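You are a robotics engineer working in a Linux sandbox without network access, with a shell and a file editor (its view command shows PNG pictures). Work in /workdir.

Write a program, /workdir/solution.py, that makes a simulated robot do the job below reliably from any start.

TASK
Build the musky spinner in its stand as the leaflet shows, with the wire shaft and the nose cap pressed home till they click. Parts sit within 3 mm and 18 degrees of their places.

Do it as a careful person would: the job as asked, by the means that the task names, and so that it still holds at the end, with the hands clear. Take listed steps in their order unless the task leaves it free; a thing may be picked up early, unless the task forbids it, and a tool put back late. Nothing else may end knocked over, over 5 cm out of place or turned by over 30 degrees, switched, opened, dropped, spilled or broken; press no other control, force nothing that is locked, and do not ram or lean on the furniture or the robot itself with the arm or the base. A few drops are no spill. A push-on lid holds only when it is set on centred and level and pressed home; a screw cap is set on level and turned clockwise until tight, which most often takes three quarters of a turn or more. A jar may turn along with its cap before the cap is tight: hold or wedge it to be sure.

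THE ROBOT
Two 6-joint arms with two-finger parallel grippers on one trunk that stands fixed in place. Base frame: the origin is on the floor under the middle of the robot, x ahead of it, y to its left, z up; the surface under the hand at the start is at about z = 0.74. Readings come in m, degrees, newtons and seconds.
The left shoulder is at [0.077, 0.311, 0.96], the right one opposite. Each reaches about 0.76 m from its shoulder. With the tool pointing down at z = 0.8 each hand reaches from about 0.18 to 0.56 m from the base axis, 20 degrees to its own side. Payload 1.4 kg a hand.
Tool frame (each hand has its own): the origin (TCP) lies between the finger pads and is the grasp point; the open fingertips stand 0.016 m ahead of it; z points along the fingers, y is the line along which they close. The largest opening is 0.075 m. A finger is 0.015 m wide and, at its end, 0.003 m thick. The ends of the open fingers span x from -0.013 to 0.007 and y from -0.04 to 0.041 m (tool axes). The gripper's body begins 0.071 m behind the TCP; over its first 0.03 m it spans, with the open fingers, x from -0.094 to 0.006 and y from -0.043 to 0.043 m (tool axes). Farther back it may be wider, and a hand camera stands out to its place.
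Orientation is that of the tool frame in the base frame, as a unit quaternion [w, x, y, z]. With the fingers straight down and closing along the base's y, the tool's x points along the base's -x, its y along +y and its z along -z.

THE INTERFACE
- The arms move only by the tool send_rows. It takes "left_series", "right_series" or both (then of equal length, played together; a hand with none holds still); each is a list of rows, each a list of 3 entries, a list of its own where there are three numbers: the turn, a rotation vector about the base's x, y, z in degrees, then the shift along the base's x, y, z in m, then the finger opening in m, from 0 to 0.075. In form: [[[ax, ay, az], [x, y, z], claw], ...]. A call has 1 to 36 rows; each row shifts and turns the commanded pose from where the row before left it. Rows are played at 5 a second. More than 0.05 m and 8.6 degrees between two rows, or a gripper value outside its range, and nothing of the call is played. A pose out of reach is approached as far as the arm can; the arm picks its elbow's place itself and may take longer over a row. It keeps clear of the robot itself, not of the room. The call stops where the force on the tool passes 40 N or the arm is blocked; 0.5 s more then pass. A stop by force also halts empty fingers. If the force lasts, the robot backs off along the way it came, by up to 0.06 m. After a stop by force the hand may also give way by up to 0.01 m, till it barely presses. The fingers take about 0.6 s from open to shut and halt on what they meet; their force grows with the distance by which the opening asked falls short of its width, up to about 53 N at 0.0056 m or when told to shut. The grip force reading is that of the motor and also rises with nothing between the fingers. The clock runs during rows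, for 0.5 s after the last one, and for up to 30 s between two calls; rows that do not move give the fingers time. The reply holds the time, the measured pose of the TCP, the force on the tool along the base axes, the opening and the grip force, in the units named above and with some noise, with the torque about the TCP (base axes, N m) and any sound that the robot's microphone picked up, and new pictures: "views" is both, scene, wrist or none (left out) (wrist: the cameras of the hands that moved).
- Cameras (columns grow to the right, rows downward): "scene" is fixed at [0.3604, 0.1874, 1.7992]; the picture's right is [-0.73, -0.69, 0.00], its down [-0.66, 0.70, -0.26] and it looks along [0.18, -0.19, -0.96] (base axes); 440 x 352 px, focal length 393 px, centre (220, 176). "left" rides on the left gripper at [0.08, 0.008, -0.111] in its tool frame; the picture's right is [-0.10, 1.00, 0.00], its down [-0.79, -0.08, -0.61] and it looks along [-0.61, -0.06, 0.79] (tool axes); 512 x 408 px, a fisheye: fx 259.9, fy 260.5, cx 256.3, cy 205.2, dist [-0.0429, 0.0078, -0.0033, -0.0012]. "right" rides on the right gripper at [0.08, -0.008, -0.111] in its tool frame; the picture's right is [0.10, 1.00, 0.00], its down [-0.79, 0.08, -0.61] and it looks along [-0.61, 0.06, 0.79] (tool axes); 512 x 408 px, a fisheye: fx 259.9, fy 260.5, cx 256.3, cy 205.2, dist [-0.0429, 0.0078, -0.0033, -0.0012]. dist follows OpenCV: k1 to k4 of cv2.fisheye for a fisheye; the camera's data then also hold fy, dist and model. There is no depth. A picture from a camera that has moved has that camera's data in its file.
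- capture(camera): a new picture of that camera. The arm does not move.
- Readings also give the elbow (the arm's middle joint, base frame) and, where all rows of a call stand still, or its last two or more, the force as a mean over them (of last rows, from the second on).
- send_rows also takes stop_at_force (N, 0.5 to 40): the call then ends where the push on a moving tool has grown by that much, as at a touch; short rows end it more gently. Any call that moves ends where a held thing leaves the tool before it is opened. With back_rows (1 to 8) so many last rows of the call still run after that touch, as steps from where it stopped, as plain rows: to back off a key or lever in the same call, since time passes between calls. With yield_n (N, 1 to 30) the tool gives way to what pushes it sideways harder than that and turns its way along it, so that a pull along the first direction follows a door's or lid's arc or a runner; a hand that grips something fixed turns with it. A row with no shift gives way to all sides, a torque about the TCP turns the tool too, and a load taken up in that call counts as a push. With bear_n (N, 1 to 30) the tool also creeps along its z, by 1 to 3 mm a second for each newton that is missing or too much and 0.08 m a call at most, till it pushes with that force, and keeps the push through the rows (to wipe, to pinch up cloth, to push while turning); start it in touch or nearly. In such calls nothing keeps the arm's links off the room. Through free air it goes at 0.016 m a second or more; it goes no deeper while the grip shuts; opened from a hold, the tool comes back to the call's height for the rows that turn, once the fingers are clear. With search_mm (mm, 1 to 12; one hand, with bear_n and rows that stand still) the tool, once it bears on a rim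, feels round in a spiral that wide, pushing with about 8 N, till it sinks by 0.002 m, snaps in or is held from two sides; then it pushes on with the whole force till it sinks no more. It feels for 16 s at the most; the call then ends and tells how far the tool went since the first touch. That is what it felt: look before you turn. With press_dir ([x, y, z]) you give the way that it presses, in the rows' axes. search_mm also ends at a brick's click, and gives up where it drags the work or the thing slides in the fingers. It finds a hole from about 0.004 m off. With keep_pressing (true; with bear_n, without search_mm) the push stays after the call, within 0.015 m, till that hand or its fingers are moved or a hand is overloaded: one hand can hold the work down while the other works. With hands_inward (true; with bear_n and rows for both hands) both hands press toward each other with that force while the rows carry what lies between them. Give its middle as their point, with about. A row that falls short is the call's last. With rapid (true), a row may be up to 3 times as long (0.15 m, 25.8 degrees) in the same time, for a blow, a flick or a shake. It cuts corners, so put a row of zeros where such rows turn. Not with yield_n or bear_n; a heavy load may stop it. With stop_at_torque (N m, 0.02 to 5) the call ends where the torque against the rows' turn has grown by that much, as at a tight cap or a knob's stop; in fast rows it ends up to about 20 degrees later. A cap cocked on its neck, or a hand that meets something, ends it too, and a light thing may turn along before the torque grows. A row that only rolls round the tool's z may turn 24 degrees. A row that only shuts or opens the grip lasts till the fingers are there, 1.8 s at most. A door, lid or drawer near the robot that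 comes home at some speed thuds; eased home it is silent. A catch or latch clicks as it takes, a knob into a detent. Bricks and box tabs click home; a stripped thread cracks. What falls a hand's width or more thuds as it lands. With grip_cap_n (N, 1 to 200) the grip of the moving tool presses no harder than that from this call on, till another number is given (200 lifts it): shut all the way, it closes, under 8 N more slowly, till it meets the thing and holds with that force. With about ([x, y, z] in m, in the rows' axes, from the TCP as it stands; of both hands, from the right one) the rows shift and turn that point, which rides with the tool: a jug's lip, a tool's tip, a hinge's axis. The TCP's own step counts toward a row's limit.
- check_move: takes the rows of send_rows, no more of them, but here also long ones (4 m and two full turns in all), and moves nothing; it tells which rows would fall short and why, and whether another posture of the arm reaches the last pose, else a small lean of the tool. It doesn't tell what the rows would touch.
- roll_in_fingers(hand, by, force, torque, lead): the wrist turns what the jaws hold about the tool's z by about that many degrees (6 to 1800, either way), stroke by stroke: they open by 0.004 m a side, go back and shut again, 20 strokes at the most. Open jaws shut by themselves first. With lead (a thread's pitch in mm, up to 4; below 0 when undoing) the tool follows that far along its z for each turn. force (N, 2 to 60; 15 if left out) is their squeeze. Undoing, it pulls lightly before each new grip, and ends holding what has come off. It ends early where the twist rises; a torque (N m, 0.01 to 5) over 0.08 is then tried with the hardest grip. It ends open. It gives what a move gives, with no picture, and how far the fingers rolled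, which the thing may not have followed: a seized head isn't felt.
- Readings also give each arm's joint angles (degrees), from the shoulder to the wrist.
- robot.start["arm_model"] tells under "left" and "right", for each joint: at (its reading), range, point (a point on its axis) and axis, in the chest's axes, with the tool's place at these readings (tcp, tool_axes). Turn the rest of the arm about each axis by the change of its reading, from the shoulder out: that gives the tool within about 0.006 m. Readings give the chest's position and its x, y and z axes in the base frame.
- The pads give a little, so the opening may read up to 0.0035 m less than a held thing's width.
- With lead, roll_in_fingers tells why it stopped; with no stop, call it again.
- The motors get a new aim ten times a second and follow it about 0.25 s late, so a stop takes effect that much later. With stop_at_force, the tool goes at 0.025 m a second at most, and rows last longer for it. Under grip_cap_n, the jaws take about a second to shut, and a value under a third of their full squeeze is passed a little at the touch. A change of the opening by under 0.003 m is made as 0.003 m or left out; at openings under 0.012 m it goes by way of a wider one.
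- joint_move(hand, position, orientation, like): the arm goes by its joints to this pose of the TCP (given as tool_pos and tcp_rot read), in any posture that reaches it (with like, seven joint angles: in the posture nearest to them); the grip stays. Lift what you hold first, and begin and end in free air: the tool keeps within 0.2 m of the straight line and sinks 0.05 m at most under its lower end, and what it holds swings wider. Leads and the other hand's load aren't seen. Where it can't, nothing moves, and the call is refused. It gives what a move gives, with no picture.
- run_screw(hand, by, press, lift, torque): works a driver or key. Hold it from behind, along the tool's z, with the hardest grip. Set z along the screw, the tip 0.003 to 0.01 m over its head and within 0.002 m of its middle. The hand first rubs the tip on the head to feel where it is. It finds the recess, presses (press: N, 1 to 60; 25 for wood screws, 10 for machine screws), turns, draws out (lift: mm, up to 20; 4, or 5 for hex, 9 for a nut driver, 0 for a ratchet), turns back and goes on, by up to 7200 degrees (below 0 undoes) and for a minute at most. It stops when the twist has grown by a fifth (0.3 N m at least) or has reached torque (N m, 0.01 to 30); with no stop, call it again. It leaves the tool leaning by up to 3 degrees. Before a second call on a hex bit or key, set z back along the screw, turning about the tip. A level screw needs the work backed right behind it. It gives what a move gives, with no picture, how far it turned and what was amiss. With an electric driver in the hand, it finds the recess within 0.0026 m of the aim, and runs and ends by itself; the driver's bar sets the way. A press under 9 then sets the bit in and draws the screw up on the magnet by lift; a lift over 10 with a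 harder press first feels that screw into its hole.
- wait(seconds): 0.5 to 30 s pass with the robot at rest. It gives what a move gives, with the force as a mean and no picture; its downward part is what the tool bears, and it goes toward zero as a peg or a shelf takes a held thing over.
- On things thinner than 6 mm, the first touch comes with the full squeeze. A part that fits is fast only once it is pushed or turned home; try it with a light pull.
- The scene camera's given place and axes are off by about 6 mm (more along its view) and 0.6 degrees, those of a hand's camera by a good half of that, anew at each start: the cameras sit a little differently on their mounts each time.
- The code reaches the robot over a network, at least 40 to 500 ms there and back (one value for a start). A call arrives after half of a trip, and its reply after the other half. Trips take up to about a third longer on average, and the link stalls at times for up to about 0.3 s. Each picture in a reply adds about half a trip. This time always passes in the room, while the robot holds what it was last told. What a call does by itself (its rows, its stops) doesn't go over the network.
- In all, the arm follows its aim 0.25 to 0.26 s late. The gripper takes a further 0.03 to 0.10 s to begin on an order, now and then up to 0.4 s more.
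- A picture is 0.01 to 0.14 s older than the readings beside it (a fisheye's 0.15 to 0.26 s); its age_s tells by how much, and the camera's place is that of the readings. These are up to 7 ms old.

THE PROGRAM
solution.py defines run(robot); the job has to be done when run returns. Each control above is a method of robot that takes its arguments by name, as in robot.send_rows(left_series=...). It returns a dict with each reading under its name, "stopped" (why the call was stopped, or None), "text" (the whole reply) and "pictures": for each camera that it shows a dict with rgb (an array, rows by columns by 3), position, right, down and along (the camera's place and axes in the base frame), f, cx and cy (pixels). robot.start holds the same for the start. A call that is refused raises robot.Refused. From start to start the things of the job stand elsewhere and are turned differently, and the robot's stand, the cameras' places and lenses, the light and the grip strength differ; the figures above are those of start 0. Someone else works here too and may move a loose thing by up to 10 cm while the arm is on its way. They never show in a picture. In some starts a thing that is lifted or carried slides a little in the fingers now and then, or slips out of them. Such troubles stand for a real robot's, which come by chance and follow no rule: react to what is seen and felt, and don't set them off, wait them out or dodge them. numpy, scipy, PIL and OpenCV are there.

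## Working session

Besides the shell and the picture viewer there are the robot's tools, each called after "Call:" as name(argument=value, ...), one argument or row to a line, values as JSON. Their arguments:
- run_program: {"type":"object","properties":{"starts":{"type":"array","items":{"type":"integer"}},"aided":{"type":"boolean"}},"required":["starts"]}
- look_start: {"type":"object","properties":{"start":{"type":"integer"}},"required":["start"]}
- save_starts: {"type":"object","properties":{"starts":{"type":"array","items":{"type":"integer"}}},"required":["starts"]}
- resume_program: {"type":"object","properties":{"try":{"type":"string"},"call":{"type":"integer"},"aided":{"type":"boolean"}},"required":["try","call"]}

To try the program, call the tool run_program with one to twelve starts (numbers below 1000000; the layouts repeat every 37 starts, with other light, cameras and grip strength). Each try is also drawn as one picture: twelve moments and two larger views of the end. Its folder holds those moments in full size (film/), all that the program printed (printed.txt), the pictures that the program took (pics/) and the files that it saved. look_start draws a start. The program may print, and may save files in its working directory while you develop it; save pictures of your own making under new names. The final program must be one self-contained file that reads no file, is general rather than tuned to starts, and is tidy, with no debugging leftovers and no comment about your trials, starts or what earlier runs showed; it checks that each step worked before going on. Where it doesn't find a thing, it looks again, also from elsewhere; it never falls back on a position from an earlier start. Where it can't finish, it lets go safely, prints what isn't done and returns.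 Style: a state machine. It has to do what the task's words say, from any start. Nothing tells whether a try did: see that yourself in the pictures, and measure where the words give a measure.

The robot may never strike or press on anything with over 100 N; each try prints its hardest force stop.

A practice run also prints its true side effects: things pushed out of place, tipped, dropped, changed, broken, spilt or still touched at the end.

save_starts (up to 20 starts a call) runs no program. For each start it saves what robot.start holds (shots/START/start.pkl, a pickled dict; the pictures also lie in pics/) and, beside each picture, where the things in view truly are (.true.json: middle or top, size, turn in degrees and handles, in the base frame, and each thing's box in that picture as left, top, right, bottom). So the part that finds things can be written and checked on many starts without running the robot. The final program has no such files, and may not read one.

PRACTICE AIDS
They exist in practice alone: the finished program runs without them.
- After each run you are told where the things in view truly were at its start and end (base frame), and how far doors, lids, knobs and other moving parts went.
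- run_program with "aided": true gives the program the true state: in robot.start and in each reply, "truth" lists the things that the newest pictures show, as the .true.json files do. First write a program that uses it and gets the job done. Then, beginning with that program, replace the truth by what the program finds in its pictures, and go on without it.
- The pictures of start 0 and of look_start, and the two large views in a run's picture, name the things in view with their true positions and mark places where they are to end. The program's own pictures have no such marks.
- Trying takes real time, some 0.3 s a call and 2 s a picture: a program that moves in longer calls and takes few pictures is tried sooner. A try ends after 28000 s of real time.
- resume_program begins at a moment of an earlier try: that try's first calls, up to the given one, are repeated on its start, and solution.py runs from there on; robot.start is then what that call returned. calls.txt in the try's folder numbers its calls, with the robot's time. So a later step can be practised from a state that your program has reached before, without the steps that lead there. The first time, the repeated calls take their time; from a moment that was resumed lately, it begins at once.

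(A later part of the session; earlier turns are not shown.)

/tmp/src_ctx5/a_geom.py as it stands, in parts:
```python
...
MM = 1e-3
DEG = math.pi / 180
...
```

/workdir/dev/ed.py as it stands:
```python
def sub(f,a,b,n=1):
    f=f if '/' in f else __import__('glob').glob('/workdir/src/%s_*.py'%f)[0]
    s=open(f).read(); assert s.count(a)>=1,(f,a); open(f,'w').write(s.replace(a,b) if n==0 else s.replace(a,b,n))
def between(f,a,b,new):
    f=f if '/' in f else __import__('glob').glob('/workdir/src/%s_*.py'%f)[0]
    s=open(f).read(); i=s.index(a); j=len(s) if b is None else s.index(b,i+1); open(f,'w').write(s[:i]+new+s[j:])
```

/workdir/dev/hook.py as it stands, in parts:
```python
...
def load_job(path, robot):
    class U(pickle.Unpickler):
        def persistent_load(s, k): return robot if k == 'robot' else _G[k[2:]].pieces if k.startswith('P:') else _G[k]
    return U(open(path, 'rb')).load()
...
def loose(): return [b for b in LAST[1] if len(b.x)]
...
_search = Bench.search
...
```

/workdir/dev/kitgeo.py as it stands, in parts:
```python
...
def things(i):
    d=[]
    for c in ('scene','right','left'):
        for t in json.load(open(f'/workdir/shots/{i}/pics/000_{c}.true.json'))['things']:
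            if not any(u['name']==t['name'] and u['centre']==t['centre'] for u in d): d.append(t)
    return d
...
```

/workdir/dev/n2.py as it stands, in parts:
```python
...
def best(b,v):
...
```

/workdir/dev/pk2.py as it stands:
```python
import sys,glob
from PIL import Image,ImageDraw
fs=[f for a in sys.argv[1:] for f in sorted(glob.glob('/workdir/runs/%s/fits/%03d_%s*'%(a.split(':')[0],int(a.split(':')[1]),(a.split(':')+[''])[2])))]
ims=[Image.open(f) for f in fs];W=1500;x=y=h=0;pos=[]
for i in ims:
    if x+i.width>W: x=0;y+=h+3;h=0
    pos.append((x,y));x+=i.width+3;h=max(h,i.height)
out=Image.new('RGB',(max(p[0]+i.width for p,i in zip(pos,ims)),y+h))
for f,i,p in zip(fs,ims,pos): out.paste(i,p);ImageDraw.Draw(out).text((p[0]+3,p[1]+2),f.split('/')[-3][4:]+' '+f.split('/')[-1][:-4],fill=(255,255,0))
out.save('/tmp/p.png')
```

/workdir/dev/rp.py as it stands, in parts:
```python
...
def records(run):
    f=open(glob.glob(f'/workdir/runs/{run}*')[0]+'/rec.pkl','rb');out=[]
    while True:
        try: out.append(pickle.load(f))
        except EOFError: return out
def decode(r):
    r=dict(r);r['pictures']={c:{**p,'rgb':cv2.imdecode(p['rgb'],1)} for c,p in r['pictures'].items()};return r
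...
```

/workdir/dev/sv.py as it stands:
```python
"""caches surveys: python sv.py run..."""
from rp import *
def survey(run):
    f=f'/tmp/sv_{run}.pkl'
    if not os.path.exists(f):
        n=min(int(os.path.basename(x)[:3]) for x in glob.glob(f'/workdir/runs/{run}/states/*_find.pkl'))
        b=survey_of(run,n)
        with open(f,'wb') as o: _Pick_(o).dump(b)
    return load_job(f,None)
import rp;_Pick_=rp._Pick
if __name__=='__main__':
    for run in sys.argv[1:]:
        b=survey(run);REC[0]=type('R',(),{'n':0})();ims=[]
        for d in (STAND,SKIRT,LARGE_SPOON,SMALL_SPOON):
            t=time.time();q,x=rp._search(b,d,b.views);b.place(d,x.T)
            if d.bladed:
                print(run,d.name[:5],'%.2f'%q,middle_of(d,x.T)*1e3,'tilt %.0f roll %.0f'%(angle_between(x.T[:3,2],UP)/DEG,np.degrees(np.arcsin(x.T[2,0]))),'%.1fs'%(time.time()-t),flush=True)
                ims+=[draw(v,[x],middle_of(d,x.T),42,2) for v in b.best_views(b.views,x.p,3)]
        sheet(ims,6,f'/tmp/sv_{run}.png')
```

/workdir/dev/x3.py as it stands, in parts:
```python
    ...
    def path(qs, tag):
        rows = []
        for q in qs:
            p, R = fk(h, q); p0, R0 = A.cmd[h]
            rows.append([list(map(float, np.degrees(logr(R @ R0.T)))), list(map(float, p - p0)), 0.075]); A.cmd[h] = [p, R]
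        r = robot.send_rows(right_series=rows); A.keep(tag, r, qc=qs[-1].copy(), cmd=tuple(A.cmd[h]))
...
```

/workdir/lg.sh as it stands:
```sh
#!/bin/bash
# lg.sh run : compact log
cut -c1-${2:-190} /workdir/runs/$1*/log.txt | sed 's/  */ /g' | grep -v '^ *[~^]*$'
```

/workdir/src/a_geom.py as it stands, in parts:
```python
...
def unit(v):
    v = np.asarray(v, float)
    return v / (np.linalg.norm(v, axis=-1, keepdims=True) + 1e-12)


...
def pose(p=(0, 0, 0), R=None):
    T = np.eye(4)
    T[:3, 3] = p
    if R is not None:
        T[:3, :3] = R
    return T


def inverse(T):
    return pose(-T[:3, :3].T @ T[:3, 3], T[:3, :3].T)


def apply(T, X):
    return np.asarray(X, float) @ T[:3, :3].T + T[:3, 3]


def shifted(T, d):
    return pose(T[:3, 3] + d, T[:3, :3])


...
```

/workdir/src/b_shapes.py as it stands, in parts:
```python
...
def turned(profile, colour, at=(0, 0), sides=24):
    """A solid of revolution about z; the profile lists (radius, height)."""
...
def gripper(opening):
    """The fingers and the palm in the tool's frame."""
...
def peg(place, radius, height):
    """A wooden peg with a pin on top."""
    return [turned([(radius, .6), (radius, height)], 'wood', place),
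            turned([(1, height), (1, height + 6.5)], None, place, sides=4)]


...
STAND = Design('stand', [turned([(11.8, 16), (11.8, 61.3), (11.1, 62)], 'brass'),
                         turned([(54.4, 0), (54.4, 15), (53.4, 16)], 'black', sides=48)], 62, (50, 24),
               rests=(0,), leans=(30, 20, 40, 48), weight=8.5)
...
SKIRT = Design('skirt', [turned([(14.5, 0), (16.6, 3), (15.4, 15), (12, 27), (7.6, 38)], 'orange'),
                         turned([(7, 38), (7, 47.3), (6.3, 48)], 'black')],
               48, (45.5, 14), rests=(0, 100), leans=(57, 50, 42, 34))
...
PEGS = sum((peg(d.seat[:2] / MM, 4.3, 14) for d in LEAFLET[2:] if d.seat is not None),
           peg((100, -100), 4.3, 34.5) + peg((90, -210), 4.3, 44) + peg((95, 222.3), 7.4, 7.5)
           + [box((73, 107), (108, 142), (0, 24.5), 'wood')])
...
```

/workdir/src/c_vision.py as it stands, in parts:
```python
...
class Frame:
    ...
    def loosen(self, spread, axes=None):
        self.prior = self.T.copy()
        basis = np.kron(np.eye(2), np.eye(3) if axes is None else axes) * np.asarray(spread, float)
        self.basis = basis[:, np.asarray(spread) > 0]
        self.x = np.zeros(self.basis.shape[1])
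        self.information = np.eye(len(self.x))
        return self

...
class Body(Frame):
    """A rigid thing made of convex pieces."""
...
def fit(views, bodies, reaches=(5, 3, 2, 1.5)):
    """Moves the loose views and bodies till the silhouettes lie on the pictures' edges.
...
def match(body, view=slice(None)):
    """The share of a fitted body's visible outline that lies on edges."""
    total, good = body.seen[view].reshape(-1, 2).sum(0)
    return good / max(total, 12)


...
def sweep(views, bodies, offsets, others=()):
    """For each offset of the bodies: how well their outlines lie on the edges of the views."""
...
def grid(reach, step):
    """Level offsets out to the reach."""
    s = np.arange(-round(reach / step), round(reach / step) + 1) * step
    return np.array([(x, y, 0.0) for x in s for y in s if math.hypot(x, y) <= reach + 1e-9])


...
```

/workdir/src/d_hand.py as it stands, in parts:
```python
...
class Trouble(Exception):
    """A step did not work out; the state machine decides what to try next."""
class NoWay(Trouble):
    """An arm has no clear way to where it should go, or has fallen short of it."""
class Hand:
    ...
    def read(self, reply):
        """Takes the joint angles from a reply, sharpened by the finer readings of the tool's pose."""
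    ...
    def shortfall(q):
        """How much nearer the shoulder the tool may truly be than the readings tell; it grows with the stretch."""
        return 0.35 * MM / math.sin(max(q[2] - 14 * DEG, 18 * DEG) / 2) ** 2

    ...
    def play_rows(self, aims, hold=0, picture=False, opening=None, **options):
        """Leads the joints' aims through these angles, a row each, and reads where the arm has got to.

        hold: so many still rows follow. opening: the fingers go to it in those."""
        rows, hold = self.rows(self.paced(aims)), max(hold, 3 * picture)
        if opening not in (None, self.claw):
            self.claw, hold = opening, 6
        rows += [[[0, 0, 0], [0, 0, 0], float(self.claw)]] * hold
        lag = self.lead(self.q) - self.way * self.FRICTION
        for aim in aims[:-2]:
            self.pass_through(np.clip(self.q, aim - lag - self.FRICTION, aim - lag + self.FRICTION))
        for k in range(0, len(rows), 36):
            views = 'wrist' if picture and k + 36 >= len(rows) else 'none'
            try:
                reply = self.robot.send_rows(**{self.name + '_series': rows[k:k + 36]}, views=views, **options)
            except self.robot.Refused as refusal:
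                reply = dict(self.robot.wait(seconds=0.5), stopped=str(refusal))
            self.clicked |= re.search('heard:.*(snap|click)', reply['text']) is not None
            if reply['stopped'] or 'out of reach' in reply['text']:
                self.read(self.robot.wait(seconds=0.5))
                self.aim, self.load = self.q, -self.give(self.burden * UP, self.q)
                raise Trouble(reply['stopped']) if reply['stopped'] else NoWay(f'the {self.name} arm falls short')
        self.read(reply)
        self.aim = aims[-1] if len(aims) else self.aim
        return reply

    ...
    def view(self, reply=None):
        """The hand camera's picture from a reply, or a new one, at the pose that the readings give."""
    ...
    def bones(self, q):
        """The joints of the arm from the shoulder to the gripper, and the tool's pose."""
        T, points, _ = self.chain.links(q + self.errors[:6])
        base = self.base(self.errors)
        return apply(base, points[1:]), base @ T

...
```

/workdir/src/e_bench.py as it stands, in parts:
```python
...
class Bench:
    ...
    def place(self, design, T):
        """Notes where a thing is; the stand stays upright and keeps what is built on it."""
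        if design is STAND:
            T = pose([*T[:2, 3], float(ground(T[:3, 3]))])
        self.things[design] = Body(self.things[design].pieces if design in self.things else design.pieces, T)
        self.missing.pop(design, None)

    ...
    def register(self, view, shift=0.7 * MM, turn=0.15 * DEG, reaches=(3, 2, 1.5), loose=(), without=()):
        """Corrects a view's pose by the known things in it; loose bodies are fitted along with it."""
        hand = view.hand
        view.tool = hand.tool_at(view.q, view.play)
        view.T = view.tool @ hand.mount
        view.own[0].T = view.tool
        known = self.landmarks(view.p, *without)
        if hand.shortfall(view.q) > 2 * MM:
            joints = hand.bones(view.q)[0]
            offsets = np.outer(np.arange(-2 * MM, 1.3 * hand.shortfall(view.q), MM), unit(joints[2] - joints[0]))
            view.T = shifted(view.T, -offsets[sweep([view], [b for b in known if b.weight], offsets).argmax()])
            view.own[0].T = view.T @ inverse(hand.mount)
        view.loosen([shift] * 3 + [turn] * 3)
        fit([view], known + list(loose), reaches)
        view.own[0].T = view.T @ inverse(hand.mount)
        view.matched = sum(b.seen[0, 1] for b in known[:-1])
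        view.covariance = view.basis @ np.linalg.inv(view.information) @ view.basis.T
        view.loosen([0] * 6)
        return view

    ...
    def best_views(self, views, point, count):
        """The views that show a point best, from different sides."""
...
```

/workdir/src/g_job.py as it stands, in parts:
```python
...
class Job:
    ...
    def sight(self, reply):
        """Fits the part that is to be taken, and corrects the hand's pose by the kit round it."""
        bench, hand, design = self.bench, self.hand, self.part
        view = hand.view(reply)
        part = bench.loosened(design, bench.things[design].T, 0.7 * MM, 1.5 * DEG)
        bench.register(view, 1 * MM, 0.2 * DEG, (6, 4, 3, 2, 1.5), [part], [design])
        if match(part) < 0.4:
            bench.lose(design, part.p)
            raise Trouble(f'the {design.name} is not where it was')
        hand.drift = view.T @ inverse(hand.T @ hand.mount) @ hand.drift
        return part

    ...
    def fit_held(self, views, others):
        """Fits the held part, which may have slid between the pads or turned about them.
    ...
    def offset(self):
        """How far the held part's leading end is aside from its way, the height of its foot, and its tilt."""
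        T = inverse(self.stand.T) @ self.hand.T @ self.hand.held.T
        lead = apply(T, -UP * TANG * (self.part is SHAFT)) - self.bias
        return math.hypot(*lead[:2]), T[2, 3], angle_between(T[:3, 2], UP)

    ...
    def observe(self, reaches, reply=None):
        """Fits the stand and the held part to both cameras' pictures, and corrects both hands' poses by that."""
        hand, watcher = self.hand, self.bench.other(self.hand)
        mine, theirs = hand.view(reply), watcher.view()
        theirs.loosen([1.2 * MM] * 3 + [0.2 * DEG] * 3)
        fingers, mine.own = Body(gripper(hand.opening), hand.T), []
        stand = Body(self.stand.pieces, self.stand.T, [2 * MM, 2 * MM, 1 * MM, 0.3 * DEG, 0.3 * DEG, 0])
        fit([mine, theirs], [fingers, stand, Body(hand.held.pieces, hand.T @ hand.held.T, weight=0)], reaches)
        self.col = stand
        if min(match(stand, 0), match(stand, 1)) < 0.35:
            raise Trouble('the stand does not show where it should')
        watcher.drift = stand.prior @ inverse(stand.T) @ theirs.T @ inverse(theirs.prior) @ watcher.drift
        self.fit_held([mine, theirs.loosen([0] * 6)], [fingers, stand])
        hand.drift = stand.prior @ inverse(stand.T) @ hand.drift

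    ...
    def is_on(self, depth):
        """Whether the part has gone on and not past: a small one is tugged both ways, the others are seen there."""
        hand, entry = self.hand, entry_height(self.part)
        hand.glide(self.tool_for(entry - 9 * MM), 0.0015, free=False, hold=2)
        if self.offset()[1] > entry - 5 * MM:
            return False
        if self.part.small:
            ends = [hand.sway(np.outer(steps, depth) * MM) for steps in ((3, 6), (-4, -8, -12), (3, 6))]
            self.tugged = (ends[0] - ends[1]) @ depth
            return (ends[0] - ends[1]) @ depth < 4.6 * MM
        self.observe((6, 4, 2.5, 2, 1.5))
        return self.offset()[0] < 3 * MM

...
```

View /tmp/p.png

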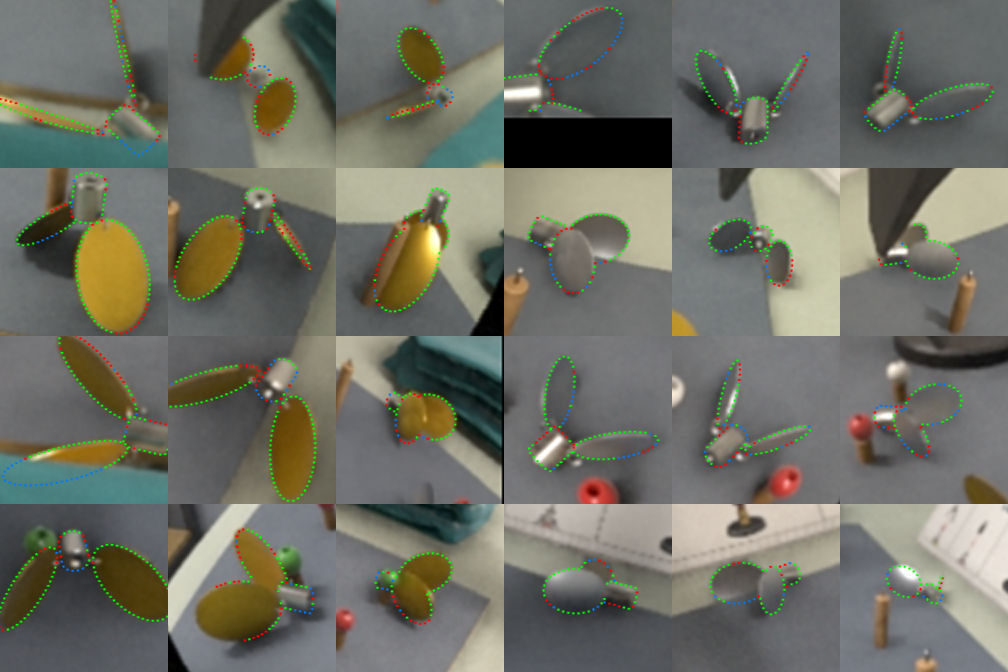

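```bash
cd /workdir && for s in 22 25 35 20 31; do echo == $s; ./lg.sh 032_start$s 135 | grep -v -E "recover|hook obs" | grep -B2 -E "TROUBLE" | grep -v '^--' | head -$([ $s = 31 ] && echo 3 || echo 20); done
```

```text
== 22
[133] t=470 cpu=81 fetch bullet weight right lean 57 cost 0.6 q [ 68. 48. 97. -30. 88. -4.]
 [135] register 50 [ 0.58 -0.1 0.8 ] part 0.29(43) [-0.03 0.02 -0.01]
 [135] TROUBLE the bullet weight is not where it was
[138] t=506 cpu=88 fetch bullet weight right lean 57 cost 1.6 q [ 68. 48. 97. -29. 88. -4.]
 [140] register 43 [ 0.42 -0.11 0.73] part 0.27(44) [-0.03 0.02 -0.01]
 [140] TROUBLE the bullet weight is not where it was
[290] t=921 cpu=136 fetch large twin spoon left SHIFT lean 95 cost 3.3 q [ 36. 14. 133. 48. 98. 108.]
 [292] register 35 [ 0.18 -0.37 0.41] part 0.36(117) [-0.1 0.27 0.13]
 [292] TROUBLE the large twin spoon is not where it was
[303] t=1031 cpu=163 fetch large twin spoon left lean 82 cost 4.4 q [ 5. 11. 144. 40. 78. 108.]
 [305] register 47 [0.28 0.04 0.24] part 0.36(160) [-0.23 -0.03 0.07]
 [305] TROUBLE the large twin spoon is not where it was
[318] t=1156 cpu=201 fetch large twin spoon left lean 82 cost 5.6 q [ 3. 12. 143. 41. 76. 107.]
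 [320] register 43 [0.32 0.03 0.35] part 0.26(156) [ 0.05 -0.14 -0.03]
 [320] TROUBLE the large twin spoon is not where it was
 [414] obs foot [ -1.47 -6.77 280.21] tilt 0.4 part 0.95(22) [-0. 0.02 0.1 ] col 0.77(152)/0.97(119) [-1.71 1.64 -0.15] w 198 1
 [416] obs foot [ 0.65 0.22 276.74] tilt 0.2 part 0.95(22) [-0. 0.02 0.1 ] col 0.23(150)/0.90(119) [ 0.68 -0.74 0.55] 
 [416] TROUBLE the stand does not show where it should
== 25
[50] t=209 cpu=49 set_down stand 
 [56] TEXT left SHORT: row 1 (row 1: the arm can't take that pose from this posture; short by 0.0 m and 3.0 degrees)
 [57] TROUBLE the left arm falls short
[276] t=675 cpu=100 fetch large twin spoon right SHIFT lean 66 cost 2.8 q [ 25. 55. 63. 47. 91. -45.]
 [278] register 98 [ 0.33 0.19 -0.4 ] part 0.27(87) [-0. 0.35 0.21]
 [278] TROUBLE the large twin spoon is not where it was
 [290] register 82 [-0.22 -0.41 -0.17] part 0.71(149) [0.37 0.63 0.18]
 [293] register 84 [ 0.12 -0.02 0.17] part 0.68(169) [0.25 0.5 0.05]
 [297] TROUBLE something is in the way of the right hand
[304] t=826 cpu=158 fetch large twin spoon right SHIFT lean 116 cost 3.3 q [23. 52. 70. 44. 97. 79.]
 [306] register 50 [-0.3 -0.08 -0.24] part 0.38(127) [ 0.06 -0.12 0.11]
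 [306] TROUBLE the large twin spoon is not where it was
[317] t=906 cpu=189 fetch large twin spoon right SHIFT lean 119 cost 4.0 q [ 25. 60. 53. 58. 102. 82.]
 [319] register 51 [-0.05 -0.98 0.38] part 0.37(122) [-0.19 -0.2 0.01]
 [319] TROUBLE the large twin spoon is not where it was
 [333] search large twin spoon 0.45 2 [ 152.5 -187.28 17.46] tilt 71
 [333] measure large twin spoon 0.56(144)/0.35(151) [ 137.34 -182.05 22.94] tilt 71 [ 1.02 0.7 0.58 3.16 -2.25 -2.35]
 [333] TROUBLE the large twin spoon is not where it was
== 35
[111] t=355 cpu=79 fetch skirt left lean 57 cost 0.7 q [ -3. 47. 93. -19. 84. -5.]
 [112] register 54 [-0.54 -0.53 0.26] part 0.32(90) [-0.02 -0.13 0. ]
 [112] TROUBLE the skirt is not where it was
 [285] search large twin spoon 0.40 2 [ -1.53 -263.53 16.09] tilt 94
 [285] measure large twin spoon 0.46(147)/0.34(160) [ -15.82 -272.55 14.88] tilt 94 [ 0.18 0.23 -1.32 4.85 -1.87 2.38]
 [285] TROUBLE the large twin spoon is not where it was
== 20
 [217] STIR 0.0018000000000000002 [-112.83 -43.8 265.83]
 [221] is_on offset [ 3.59 256.69] tug 4.9
 [222] TROUBLE the bullet weight does not go on
 [375] search large twin spoon 0.36 2 [37.34 71.54 16.56] tilt 92
 [375] measure large twin spoon 0.34(164)/0.38(154) [33.84 88.11 15.96] tilt 92 [-0.68 0.28 -0.24 -2.35 1.3 -0.09]
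 [375] TROUBLE the large twin spoon is not where it was
 [417] obs foot [ -0.84 0.03 317.79] tilt 3.1 part 0.83(172)/0.34(64) [ 0.39 0.01 -0.23] col 0.42(29)/0.92(173) [ 0.69 0.55 -0.02
 [419] obs foot [ 1.12 -0.4 272.61] tilt 0.4 part 0.83(172)/0.34(64) [ 0.39 0.01 -0.23] col 0.10(75)/0.91(162) [0.04 0.04 0.53] 
 [419] TROUBLE the stand does not show where it should
 [572] obs foot [ 0.75 0.85 303.58] tilt 2.2 part 0.74(133)/0.80(62) [-0.24 -0.12 -0.22] col 0.96(70)/0.86(207) [ 2.1 -0.75 -0.38
 [574] obs foot [ 0.09 0.96 275.68] tilt 0.3 part 0.74(133)/0.80(62) [-0.24 -0.12 -0.22] col 0.22(158)/0.88(201) [-0.25 -0.41 -0.1
 [574] TROUBLE the stand does not show where it should
== 31
[48] t=210 cpu=39 set_down stand 
 [53] TEXT right SHORT: row 1 (row 1: the arm can't take that pose from this posture; short by 0.0 m and 4.0 degrees)
 [54] TROUBLE the right arm falls short
```

```bash
cd /workdir/dev && python pk2.py 032_start22:135:p 032_start22:292:p 032_start22:305:p 032_start25:278:p 032_start25:306:p 032_start35:112:p 032_start22:416:o 032_start20:419:o 032_start20:574:o
```

```text
(no output)
```

View /tmp/p.png

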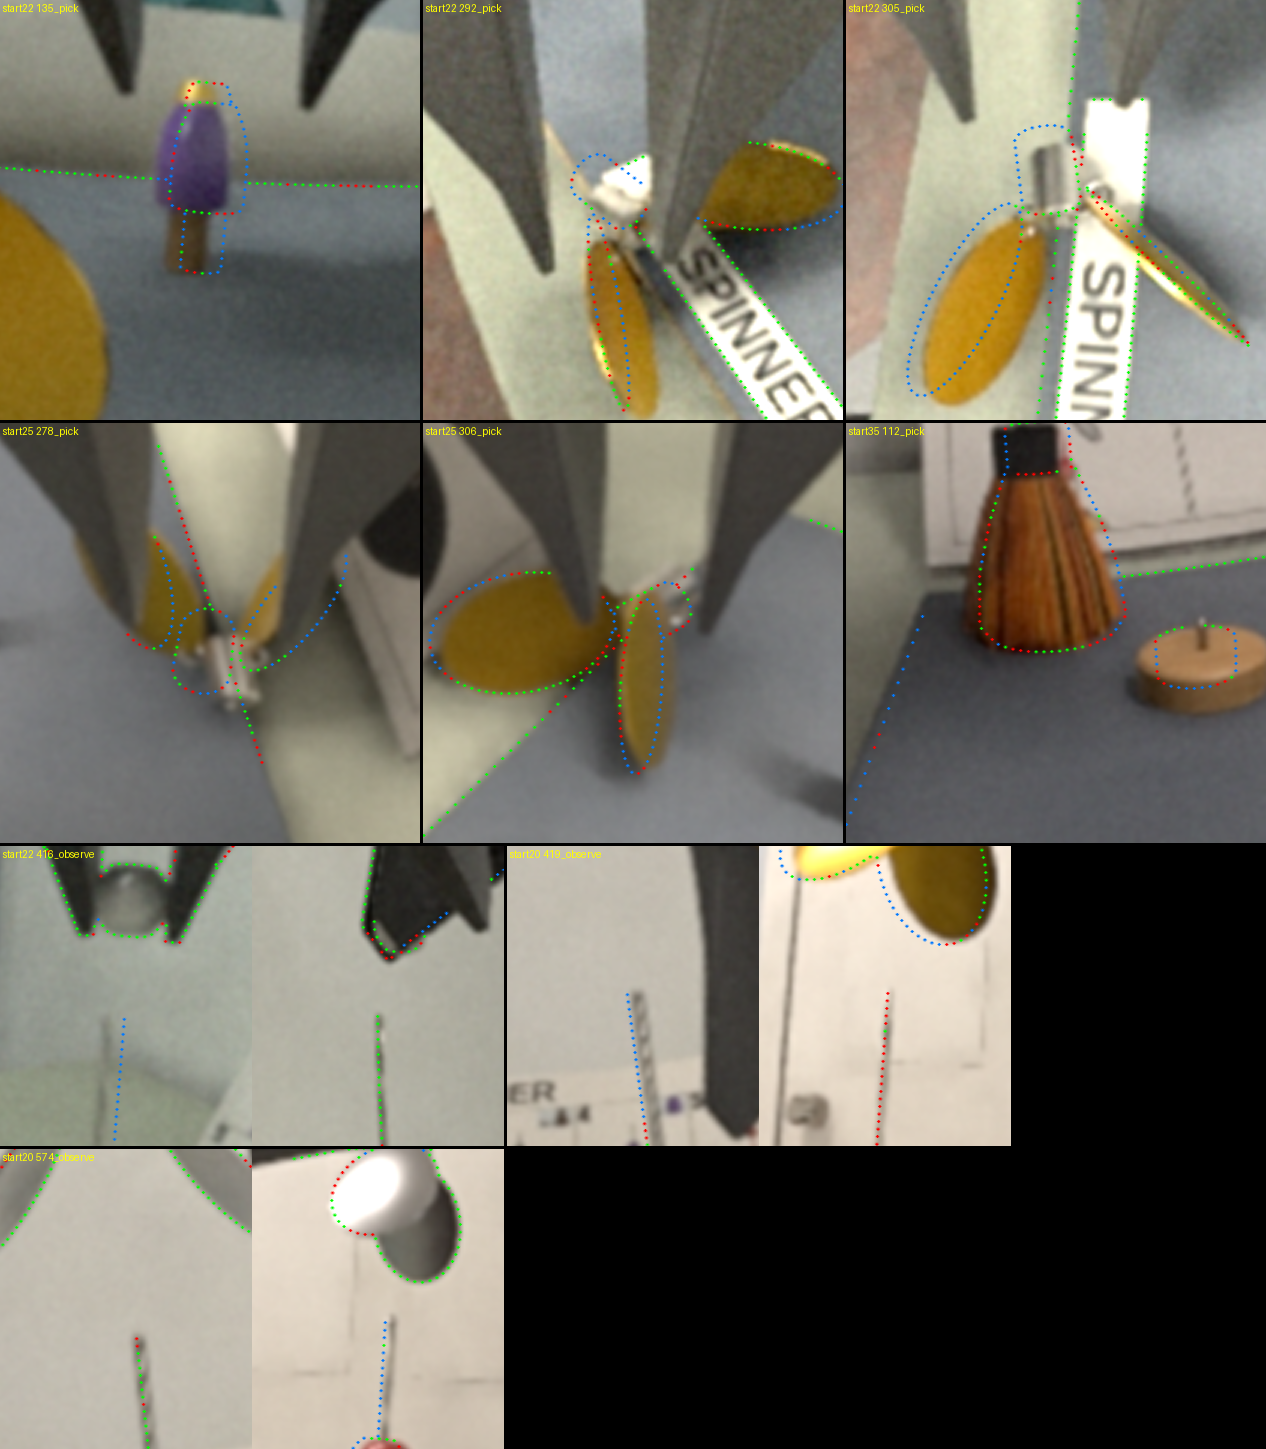

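```bash
cd /workdir && ./lg.sh 032_start20 140 | sed -n '/offer bullet/,/does not go on/p' | grep -v -E "^\[" | cut -c1-128 | awk '/is_on|STIR/ || NR%2==0' | head -34; ./lg.sh 032_start22 120 | grep "inspect " | head -12 | cut -c1-100; cd dev; python - <<'EOF'
from rp import *
for run,ns in [('032_start25',(55,56)),('032_start31',(52,53))]:
    for name,kw,r in records(run):
        if r['n'] in ns:
            k=list(kw)[0];print(run,r['n'],len(kw[k]),np.round(kw[k][0][0],1),kw[k][0][1],r[k[:-7]+'_joint angles'])
EOF
```

```text
 [160] obs foot [ -0.94 -1.13 273.93] tilt 0.2 part 0.94(35)/0.72(18) [-0.11 -0.06 -0.02] col 1.00(61)/0.70(135) [0.15 0.22 0.39
 [167] is_on offset [ 0.32 253.47] tug 5.1
 [172] obs foot [ 1.2 -0.84 276.33] tilt 0.1 part 0.74(35)/0.53(17) [-0.23 0.09 -0. ] col 1.00(59)/0.80(134) [-0.5 0.26 0.5 ] 
 [176] STIR 0.0018000000000000002 [-109.59 -46.94 271.47]
 [181] obs foot [ -0.32 -0.16 276.59] tilt 0.2 part 0.74(35)/0.47(17) [ 0.02 -0.02 -0.01] col 1.00(60)/0.79(134) [0.09 0.12 0.09
 [185] obs foot [ -1.77 2.34 266.97] tilt 0.0 part 0.74(35)/0.50(16) [-0.03 0.03 0. ] col 1.00(66)/0.81(134) [0.42 0.21 0.01] 
 [189] STIR 0.0018000000000000002 [-113.41 -45.93 264.99]
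 [193] is_on offset [ 1.93 256.39] tug 5.8
 [196] obs foot [ -1.17 1.65 275.17] tilt 0.3 part 0.76(34)/0.47(17) [-0.06 0.01 0.01] col 1.00(60)/0.79(133) [-0.71 -0.63 0.32]
 [200] obs foot [ 4.41 -1.87 271.13] tilt 0.2 part 0.79(34)/0.47(17) [ 0.11 -0.07 -0.01] col 1.00(63)/0.81(135) [-0.07 -0.34 0.1
 [204] STIR 0.0018000000000000002 [-108.93 -48.33 272.09]
 [209] obs foot [ -2.39 2.07 277.01] tilt 0.5 part 0.76(34)/0.44(18) [ 0.07 -0.03 -0. ] col 0.99(59)/0.81(135) [-0.1 -0.06 0.14]
 [213] obs foot [ -3.58 2.65 267.02] tilt 0.2 part 0.76(34)/0.65(17) [ 0.09 -0.05 0. ] col 1.00(67)/0.84(135) [-0.02 -0.14 0.09]
 [217] STIR 0.0018000000000000002 [-112.83 -43.8 265.83]
 [221] is_on offset [ 3.59 256.69] tug 4.9
 [222] TROUBLE the bullet weight does not go on
 [232] obs foot [ 1.05 -0.45 275.61] tilt 0.1 part 0.82(33)/0.50(16) [ 0.06 -0.02 -0.04] col 0.98(60)/0.70(56) [-0.48 0.22 0. ] 
 [239] is_on offset [ 0.64 255.08] tug 5.7
 [244] obs foot [ 0.42 -2. 273.43] tilt 0.2 part 0.79(33)/0.31(16) [-0.02 0.02 0. ] col 1.00(61)/0.70(56) [-0.19 0.03 0. ] 
 [248] STIR 0.0018000000000000002 [-111.46 -44.22 264.91]
 [252] is_on offset [ 0.25 253.06] tug 4.3
 [261] check 1.00(39)/0.88(16) [-0.75 0.37 1.45 -0.14 -0.09 0. ] yaw -70
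 [270] held 0.94(18) [ 0.28 -0.01 0.19 -0. 0. 0. ] opening 11.9
 [276] obs foot [ -0.17 2.29 275.97] tilt 0.3 part 0.94(18) [-0.01 0.01 -0. ] col 0.67(68)/0.96(163) [ 0.22 -0.51 -0.02] 
 [280] obs foot [ -1.3 0.98 264.45] tilt 0.3 part 0.94(18) [ 0.02 -0.01 0.02] col 0.78(82)/0.95(162) [ 0.05 -0.12 0.13] 
 [284] STIR 0.0018000000000000002 [-112.18 -44.06 266.42]
 [288] is_on offset [ 1.22 256.51] tug 2.9
 [297] check 0.95(19)/0.91(23) [-0.01 0.41 0.59 0.11 0.02 -0. ] yaw 20
 [307] held 0.80(30) [ 0.07 0.01 0.05 0. 0. -0. ] opening 12.8
 [313] obs foot [ 2.02 1.21 274.09] tilt 0.1 part 0.80(30)/0.94(18) [-0.01 -0.02 0.03] col 1.00(71)/0.67(161) [0.18 0.07 0.72] 
 [317] obs foot [ -0.51 -1.5 266.98] tilt 0.1 part 0.80(30)/0.63(19) [-0.06 0.03 -0. ] col 0.96(82)/0.67(160) [0.12 0.13 0.13] 
 [321] obs foot [ -1.39 -0.26 266.67] tilt 0.2 part 0.77(30)/0.74(19) [ 0.05 -0.01 -0.02] col 0.95(82)/0.67(160) [ 0.01 -0.14 0.
 [328] is_on offset [ 0.45 256.19] tug 4.4
 [337] register 149 [ 0.68 -0.2 0.21] part 0.68(25) [ 0.1 -0.22 0. ]
[565] t=1985 cpu=332 inspect nose cap 
 inspect wire shaft 0.50(9)/0.57(9) [ 0.45 -0.44 0.88 -0.07 -0.03 0. ]
 inspect skirt 0.92(53)/0.87(51) [ 0.18 -0.46 0.37 -0.1 -0.11 0. ]
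 inspect bullet weight 0.96(24)/0.67(24) [ 0.54 -0.31 0.73 -0.08 0.11 -0. ]
 inspect first red bead 1.00(14)/0.17(3) [ 0.19 -0.74 0.95 -0.02 -0.01 0. ]
 inspect brass body 0.95(22)/0.00(0) [ 0.05 -0.7 0.17 -0.02 -0.02 0. ]
 inspect green bead 0.50(6)/0.00(0) None
 inspect large twin spoon 0.96(93)/0.91(64) [ 0.28 -0.32 0.51 0.05 -0.11 -0.31]
 inspect white bead 0.75(9)/0.00(0) [ 0.34 -0.25 0.68 -0.06 -0. -0. ]
 inspect second red bead 0.67(8)/0.00(0) [ 0.51 0.02 0.74 -0.09 0.01 -0. ]
 inspect small twin spoon 0.90(79)/0.80(59) [ 0.08 -0.59 0.33 -0.18 -0.1 -0.15]
 inspect nose cap 1.00(26)/0.92(26) [ 0.32 -0.28 1.92 -0.11 -0.1 0. ]
032_start25 55 12 [0.5 0.7 0. ] [-0.0026, 0.0018, -0.0035] [31.3, 26.4, 0.0, 116.6, 12.9, 79.7, -14.5]
032_start25 56 3 [0 0 0] [0, 0, 0] [31.3, 26.4, 0.0, 116.6, 13.0, 79.7, -14.6]
032_start31 52 12 [-0.7  0.6  0. ] [-0.0021, -0.0023, -0.0047] [48.1, 42.3, 0.0, 88.7, 22.6, 92.9, 5.4]
032_start31 53 3 [0 0 0] [0, 0, 0] [48.0, 42.4, 0.0, 88.6, 22.8, 92.9, 5.2]
```

```bash
cd /workdir && python - <<'EOF'
import glob,re,collections
D=collections.defaultdict(list)
for f in sorted(glob.glob('runs/0[23][289]_start*/log.txt')):
    if int(f[5:8])<28: continue
    part=None;L=open(f).read().split('\n')
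    for i,l in enumerate(L):
        m=re.match(r'\[\d+\] t=\d+ cpu=\d+ thread (.*)',l)
        if m: part=m[1].strip();stir=''
        if 'STIR' in l: stir='s'
        if 'is_on' in l and 'spoon' not in part and part not in('skirt','wire shaft'):
            t=float(l.split('tug')[1]);z=float(re.findall(r'[\d.]+',l.split('offset')[1])[1])
            ok=' lower ' in L[i+1] or ' press ' in L[i+1]
            D[re.sub('.* bead','bead',part)].append((t,'' if ok else 'X'+stir))
for k,v in D.items(): print(k,len(v),' '.join('%.1f%s'%x for x in sorted(v)[len(v)//2:]),'min',min(v))
EOF
grep -h "is not on the stand" runs/0{28,29,32}*/log.txt | wc -l; grep -c STIR runs/032*/log.txt | tr '\n' ' ' | sed 's#runs/032_start##g; s#/log.txt##g'
```

```text
bullet weight 29 3.7 3.8 3.9 4.0 4.0 4.0 4.1 4.1 4.3 4.3 4.5 4.9Xs 5.1X 5.7X 5.8Xs min (0.0, '')
bead 77 3.1 3.1 3.1 3.1 3.1 3.1 3.1 3.2 3.2 3.2 3.2 3.2 3.2 3.2 3.2 3.2 3.2 3.2 3.2 3.2 3.2 3.3 3.3 3.3 3.3 3.4 3.4 3.6 3.6 3.6 3.6 3.6 3.7 3.7 3.8 3.8 3.9 3.9 4.4 min (2.4, '')
brass body 21 3.5 3.6 3.6 3.7 3.7 3.8 3.9 3.9 3.9 4.4 4.4 min (3.1, '')
nose cap 18 3.7 3.7 3.8 4.0 4.3 4.3 4.6X 4.9X 5.0Xs min (3.0, '')
0
20:8 21:1 22:2 25:2 28:0 31:0 34:0 35:4 36:0 39:1 48:1 54:5 
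```

```bash
cd /workdir/dev && cat > _e.py <<'EOF'
from ed import *
between('e',"        if hand.shortfall(view.q) > 2 * MM:","        view.loosen([shift]",'''        fans = [grid(6 * MM, 0.6 * MM) @ view.T[:3, :3].T] if loose else []
        if hand.shortfall(view.q) > 2 * MM:
            joints = hand.bones(view.q)[0]
            fans.insert(0, np.outer(np.arange(-2 * MM, 1.3 * hand.shortfall(view.q), MM), unit(joints[2] - joints[0])))
        for offsets in fans:
            score = sweep([view], [b for b in known if b.weight] + list(loose), offsets)
            view.T = shifted(view.T, -offsets[np.argmax(score * (1 - 4 * np.linalg.norm(offsets, axis=1)))])
            view.own[0].T = view.T @ inverse(hand.mount)
''')
sub('g',"bench.register(view, 1 * MM, 0.2 * DEG, (6, 4, 3, 2, 1.5), [part], [design])","bench.register(view, 1 * MM, 0.2 * DEG, (4, 3, 2, 1.5), [part], [design])")
between('g',"        theirs.loosen([1.2 * MM]","        self.fit_held([mine, theirs",'''        fingers, mine.own, as_read = Body(gripper(hand.opening), hand.T), [], theirs.T
        others = [fingers, Body(hand.held.pieces, hand.T @ hand.held.T, weight=0)]

        def fitted(shift):
            stand = Body(self.stand.pieces, shifted(self.stand.T, shift), [2 * MM, 2 * MM, MM, 0.3 * DEG, 0.3 * DEG, 0])
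            theirs.T = shifted(as_read, shift * (theirs_too))
            fit([mine, theirs.loosen([1.2 * MM] * 3 + [0.2 * DEG] * 3)], others + [stand], reaches)
            return min(match(stand, 0), match(stand, 1)), stand, theirs.T

        quality, stand, T = fitted(np.zeros(3))
        if quality < 0.6:
            offsets, theirs.T = grid(8 * MM, 0.5 * MM), as_read
            score = sweep([mine, theirs], [Body(self.stand.pieces, self.stand.T)], offsets, others)
            quality, stand, T = max((quality + 0.05, stand, T), fitted(offsets[score.argmax()]), key=first)
        self.col, theirs.T = stand, T
        if quality < 0.35:
            raise Trouble('the stand does not show where it should')
        correction = self.stand.T @ inverse(stand.T)
        watcher.drift = correction @ T @ inverse(as_read) @ watcher.drift
''')
sub('g',"theirs.T = shifted(as_read, shift * (theirs_too))","theirs.T = as_read")
sub('g',"hand.drift = stand.prior @ inverse(stand.T) @ hand.drift","hand.drift = correction @ hand.drift")
sub('g',"""        if self.offset()[1] > entry - 5 * MM:
            return False""","""        aside, height, _ = self.offset()
        if height > entry - 5 * MM:
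            return False""")
sub('g',"@ depth < 4.6 * MM","@ depth < (6 if aside < 2.2 * MM else 4.6) * MM")
sub('d',"""                raise Trouble(reply['stopped']) if reply['stopped'] else NoWay(f'the {self.name} arm falls short')""","""                if not reply['stopped'] and not len(aims):
                    return reply
                raise Trouble(reply['stopped']) if reply['stopped'] else NoWay(f'the {self.name} arm falls short')""")
EOF
python _e.py; cat > q6.py <<'EOF'
from sv import *
import rp
for run in ('032_start35','032_start20','029_start13','032_start48'):
    b=survey(run);best=[]
    for d in (STAND,SKIRT): b.place(d,rp._search(b,d,b.views)[1].T)
    views=b.best_views(b.views,np.array([.095,.222,.005]),5)
    for r,h in itertools.product(np.arange(7,14.1,.5),(5,6,7,7.5,8,9,10)):
        x=Body([turned([(r,.6),(r,h)],'wood',(95,222.3))],pose());off=grid(.003,.0005);s=sweep(views,[x],off,[Body(t.pieces,t.T,weight=0) for t in b.things.values()]);best.append((round(s.max(),3),r,h,tuple((off[s.argmax()][:2]*1e3).round(1))))
    print(run,[[float(x) if np.isscalar(x) else list(map(float,x)) for x in y] for y in sorted(best)[-3:]])
EOF
python q6.py
```

```text
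032_start35 [[0.49, 11.5, 7.0, [-2.0, -2.0]], [0.494, 11.5, 6.0, [-2.0, -2.0]], [0.494, 12.0, 6.0, [-2.5, -1.5]]]
032_start20 [[0.523, 10.5, 8.0, [-2.0, -2.0]], [0.529, 10.5, 7.5, [-2.0, -2.0]], [0.531, 10.5, 7.0, [-2.0, -2.0]]]
029_start13 [[0.545, 13.0, 6.0, [-2.5, -1.0]], [0.547, 12.5, 7.0, [-2.5, -1.5]], [0.547, 13.0, 5.0, [-2.5, -1.5]]]
032_start48 [[0.56, 12.0, 7.0, [-2.5, -1.5]], [0.563, 13.0, 5.0, [-2.5, -1.5]], [0.565, 12.5, 6.0, [-2.5, -1.5]]]
```

```bash
cd /workdir/dev && sed -i 's/(95,222.3))/(90,220))/; s/np.arange(7,14.1,.5),(5,6,7,7.5,8,9,10)/np.arange(10,15.1,.5),(4,5,6,7,8)/' q6.py && python q6.py; cat > q7.py <<'EOF'
from rp import *
import rp
rp.LOG=lambda *a:None
rows=[]
for run in sys.argv[1:]:
    old={int(m[0]):(int(m[1]),float(m[2])) for m in re.findall(r'\[(\d+)\] register (\d+) .*? part ([\d.]+)',open(f'/workdir/runs/{run}/log.txt').read())}
    L={r['n']:(a,k,r) for a,k,r in records(run)}
    for f in sorted(glob.glob(f'/workdir/runs/{run}/states/*_fetch.pkl')):
        n=int(os.path.basename(f)[:3]);job,name=load_job(f,None);m=min(k for k in old if k>n);h=job.hand=job.grasp.hand;h.drift=pose()
        for k in range(n+1,m+1):
            if h.name+'_series' in L[k][1]: h.read(L[k][2])
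        job.bench.pegs=Body(PEGS,pose())
        try: job.sight(decode(L[m][2]))
        except Trouble: pass
        x=loose()[0];v=LAST[0][0];rows.append((match(x)-old[m][1],run,m,job.part.name,old[m],int(v.matched),round(match(x),2),(h.drift[:3,:3]@h.pads*0+apply(h.drift,x.p)-x.p)*1e3))
rows.sort(key=first)
print(len(rows),'mean gain %.3f'%np.mean([r[0] for r in rows]))
for r in rows[:4]+rows[-5:]: print(*r[1:])
print('low',[(r[1][4:],r[2],r[3][:5],float(r[6])) for r in rows if r[6]<.5])
EOF
python - <<'EOF'
from ed import *
sub('b',"peg((95, 222.3), 7.4, 7.5)","peg((90, 220), 12, 6)")
EOF
A=$(ls ../runs | grep -E '^032'); (python q7.py $(echo "$A" | awk 'NR%2') > /tmp/a.txt 2>&1 &  python q7.py $(echo "$A" | awk 'NR%2==0') > /tmp/b.txt 2>&1; wait); cat /tmp/a.txt /tmp/b.txt | cut -c1-400
```

```text
032_start35 [[0.506, 12.5, 8.0, [0.5, 0.0]], [0.509, 12.0, 7.0, [0.0, 0.0]], [0.511, 12.0, 8.0, [0.0, 0.0]]]
032_start20 [[0.552, 11.5, 8.0, [0.0, 0.0]], [0.555, 12.0, 8.0, [-0.5, 0.5]], [0.56, 12.0, 7.0, [0.0, 0.0]]]
029_start13 [[0.589, 12.5, 8.0, [0.0, 0.0]], [0.596, 12.0, 7.0, [0.0, 0.5]], [0.598, 12.0, 8.0, [0.0, 0.5]]]
032_start48 [[0.605, 12.0, 7.0, [0.0, 0.0]], [0.611, 11.5, 8.0, [0.0, 0.0]], [0.613, 12.0, 8.0, [-0.5, 0.0]]]
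Traceback (most recent call last):
  File "/workdir/dev/q7.py", line 9, in <module>
    n=int(os.path.basename(f)[:3]);job,name=load_job(f,None);m=min(k for k in old if k>n);h=job.hand=job.grasp.hand;h.drift=pose()
                                                               ~~~^^^^^^^^^^^^^^^^^^^^^^^
ValueError: min() iterable argument is empty
91 mean gain 0.003
032_start54 407 small twin spoon (92, 0.5) 114 0.37 [0. 0. 0.]
032_start25 180 first red bead (161, 0.91) 160 0.79 [-0.39  0.39  0.84]
032_start25 290 large twin spoon (82, 0.71) 84 0.61 [-0.34 -0.26 -0.01]
032_start54 184 first red bead (202, 0.67) 205 0.58 [ 0.69  0.69 -0.68]
032_start35 312 large twin spoon (100, 0.68) 99 0.74 [-1.2   0.08  0.1 ]
032_start54 148 bullet weight (113, 0.93) 125 1.0 [ 0.77  0.38 -0.06]
032_start25 459 small twin spoon (139, 0.7) 131 0.77 [0.03 0.03 0.2 ]
032_start21 488 small twin spoon (80, 0.66) 79 0.78 [ 0.8   0.4  -0.51]
032_start35 112 skirt (54, 0.32) 82 0.79 [ 0.18 -0.67  0.22]
low [('start54', 407, 'small', 0.37), ('start39', 445, 'small', 0.29), ('start25', 306, 'large', 0.36), ('start35', 446, 'small', 0.47), ('start25', 278, 'large', 0.26), ('start39', 467, 'small', 0.29), ('start39', 433, 'small', 0.39), ('start39', 276, 'large', 0.41), ('start39', 501, 'small', 0.27), ('start25', 319, 'large', 0.42)]
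```

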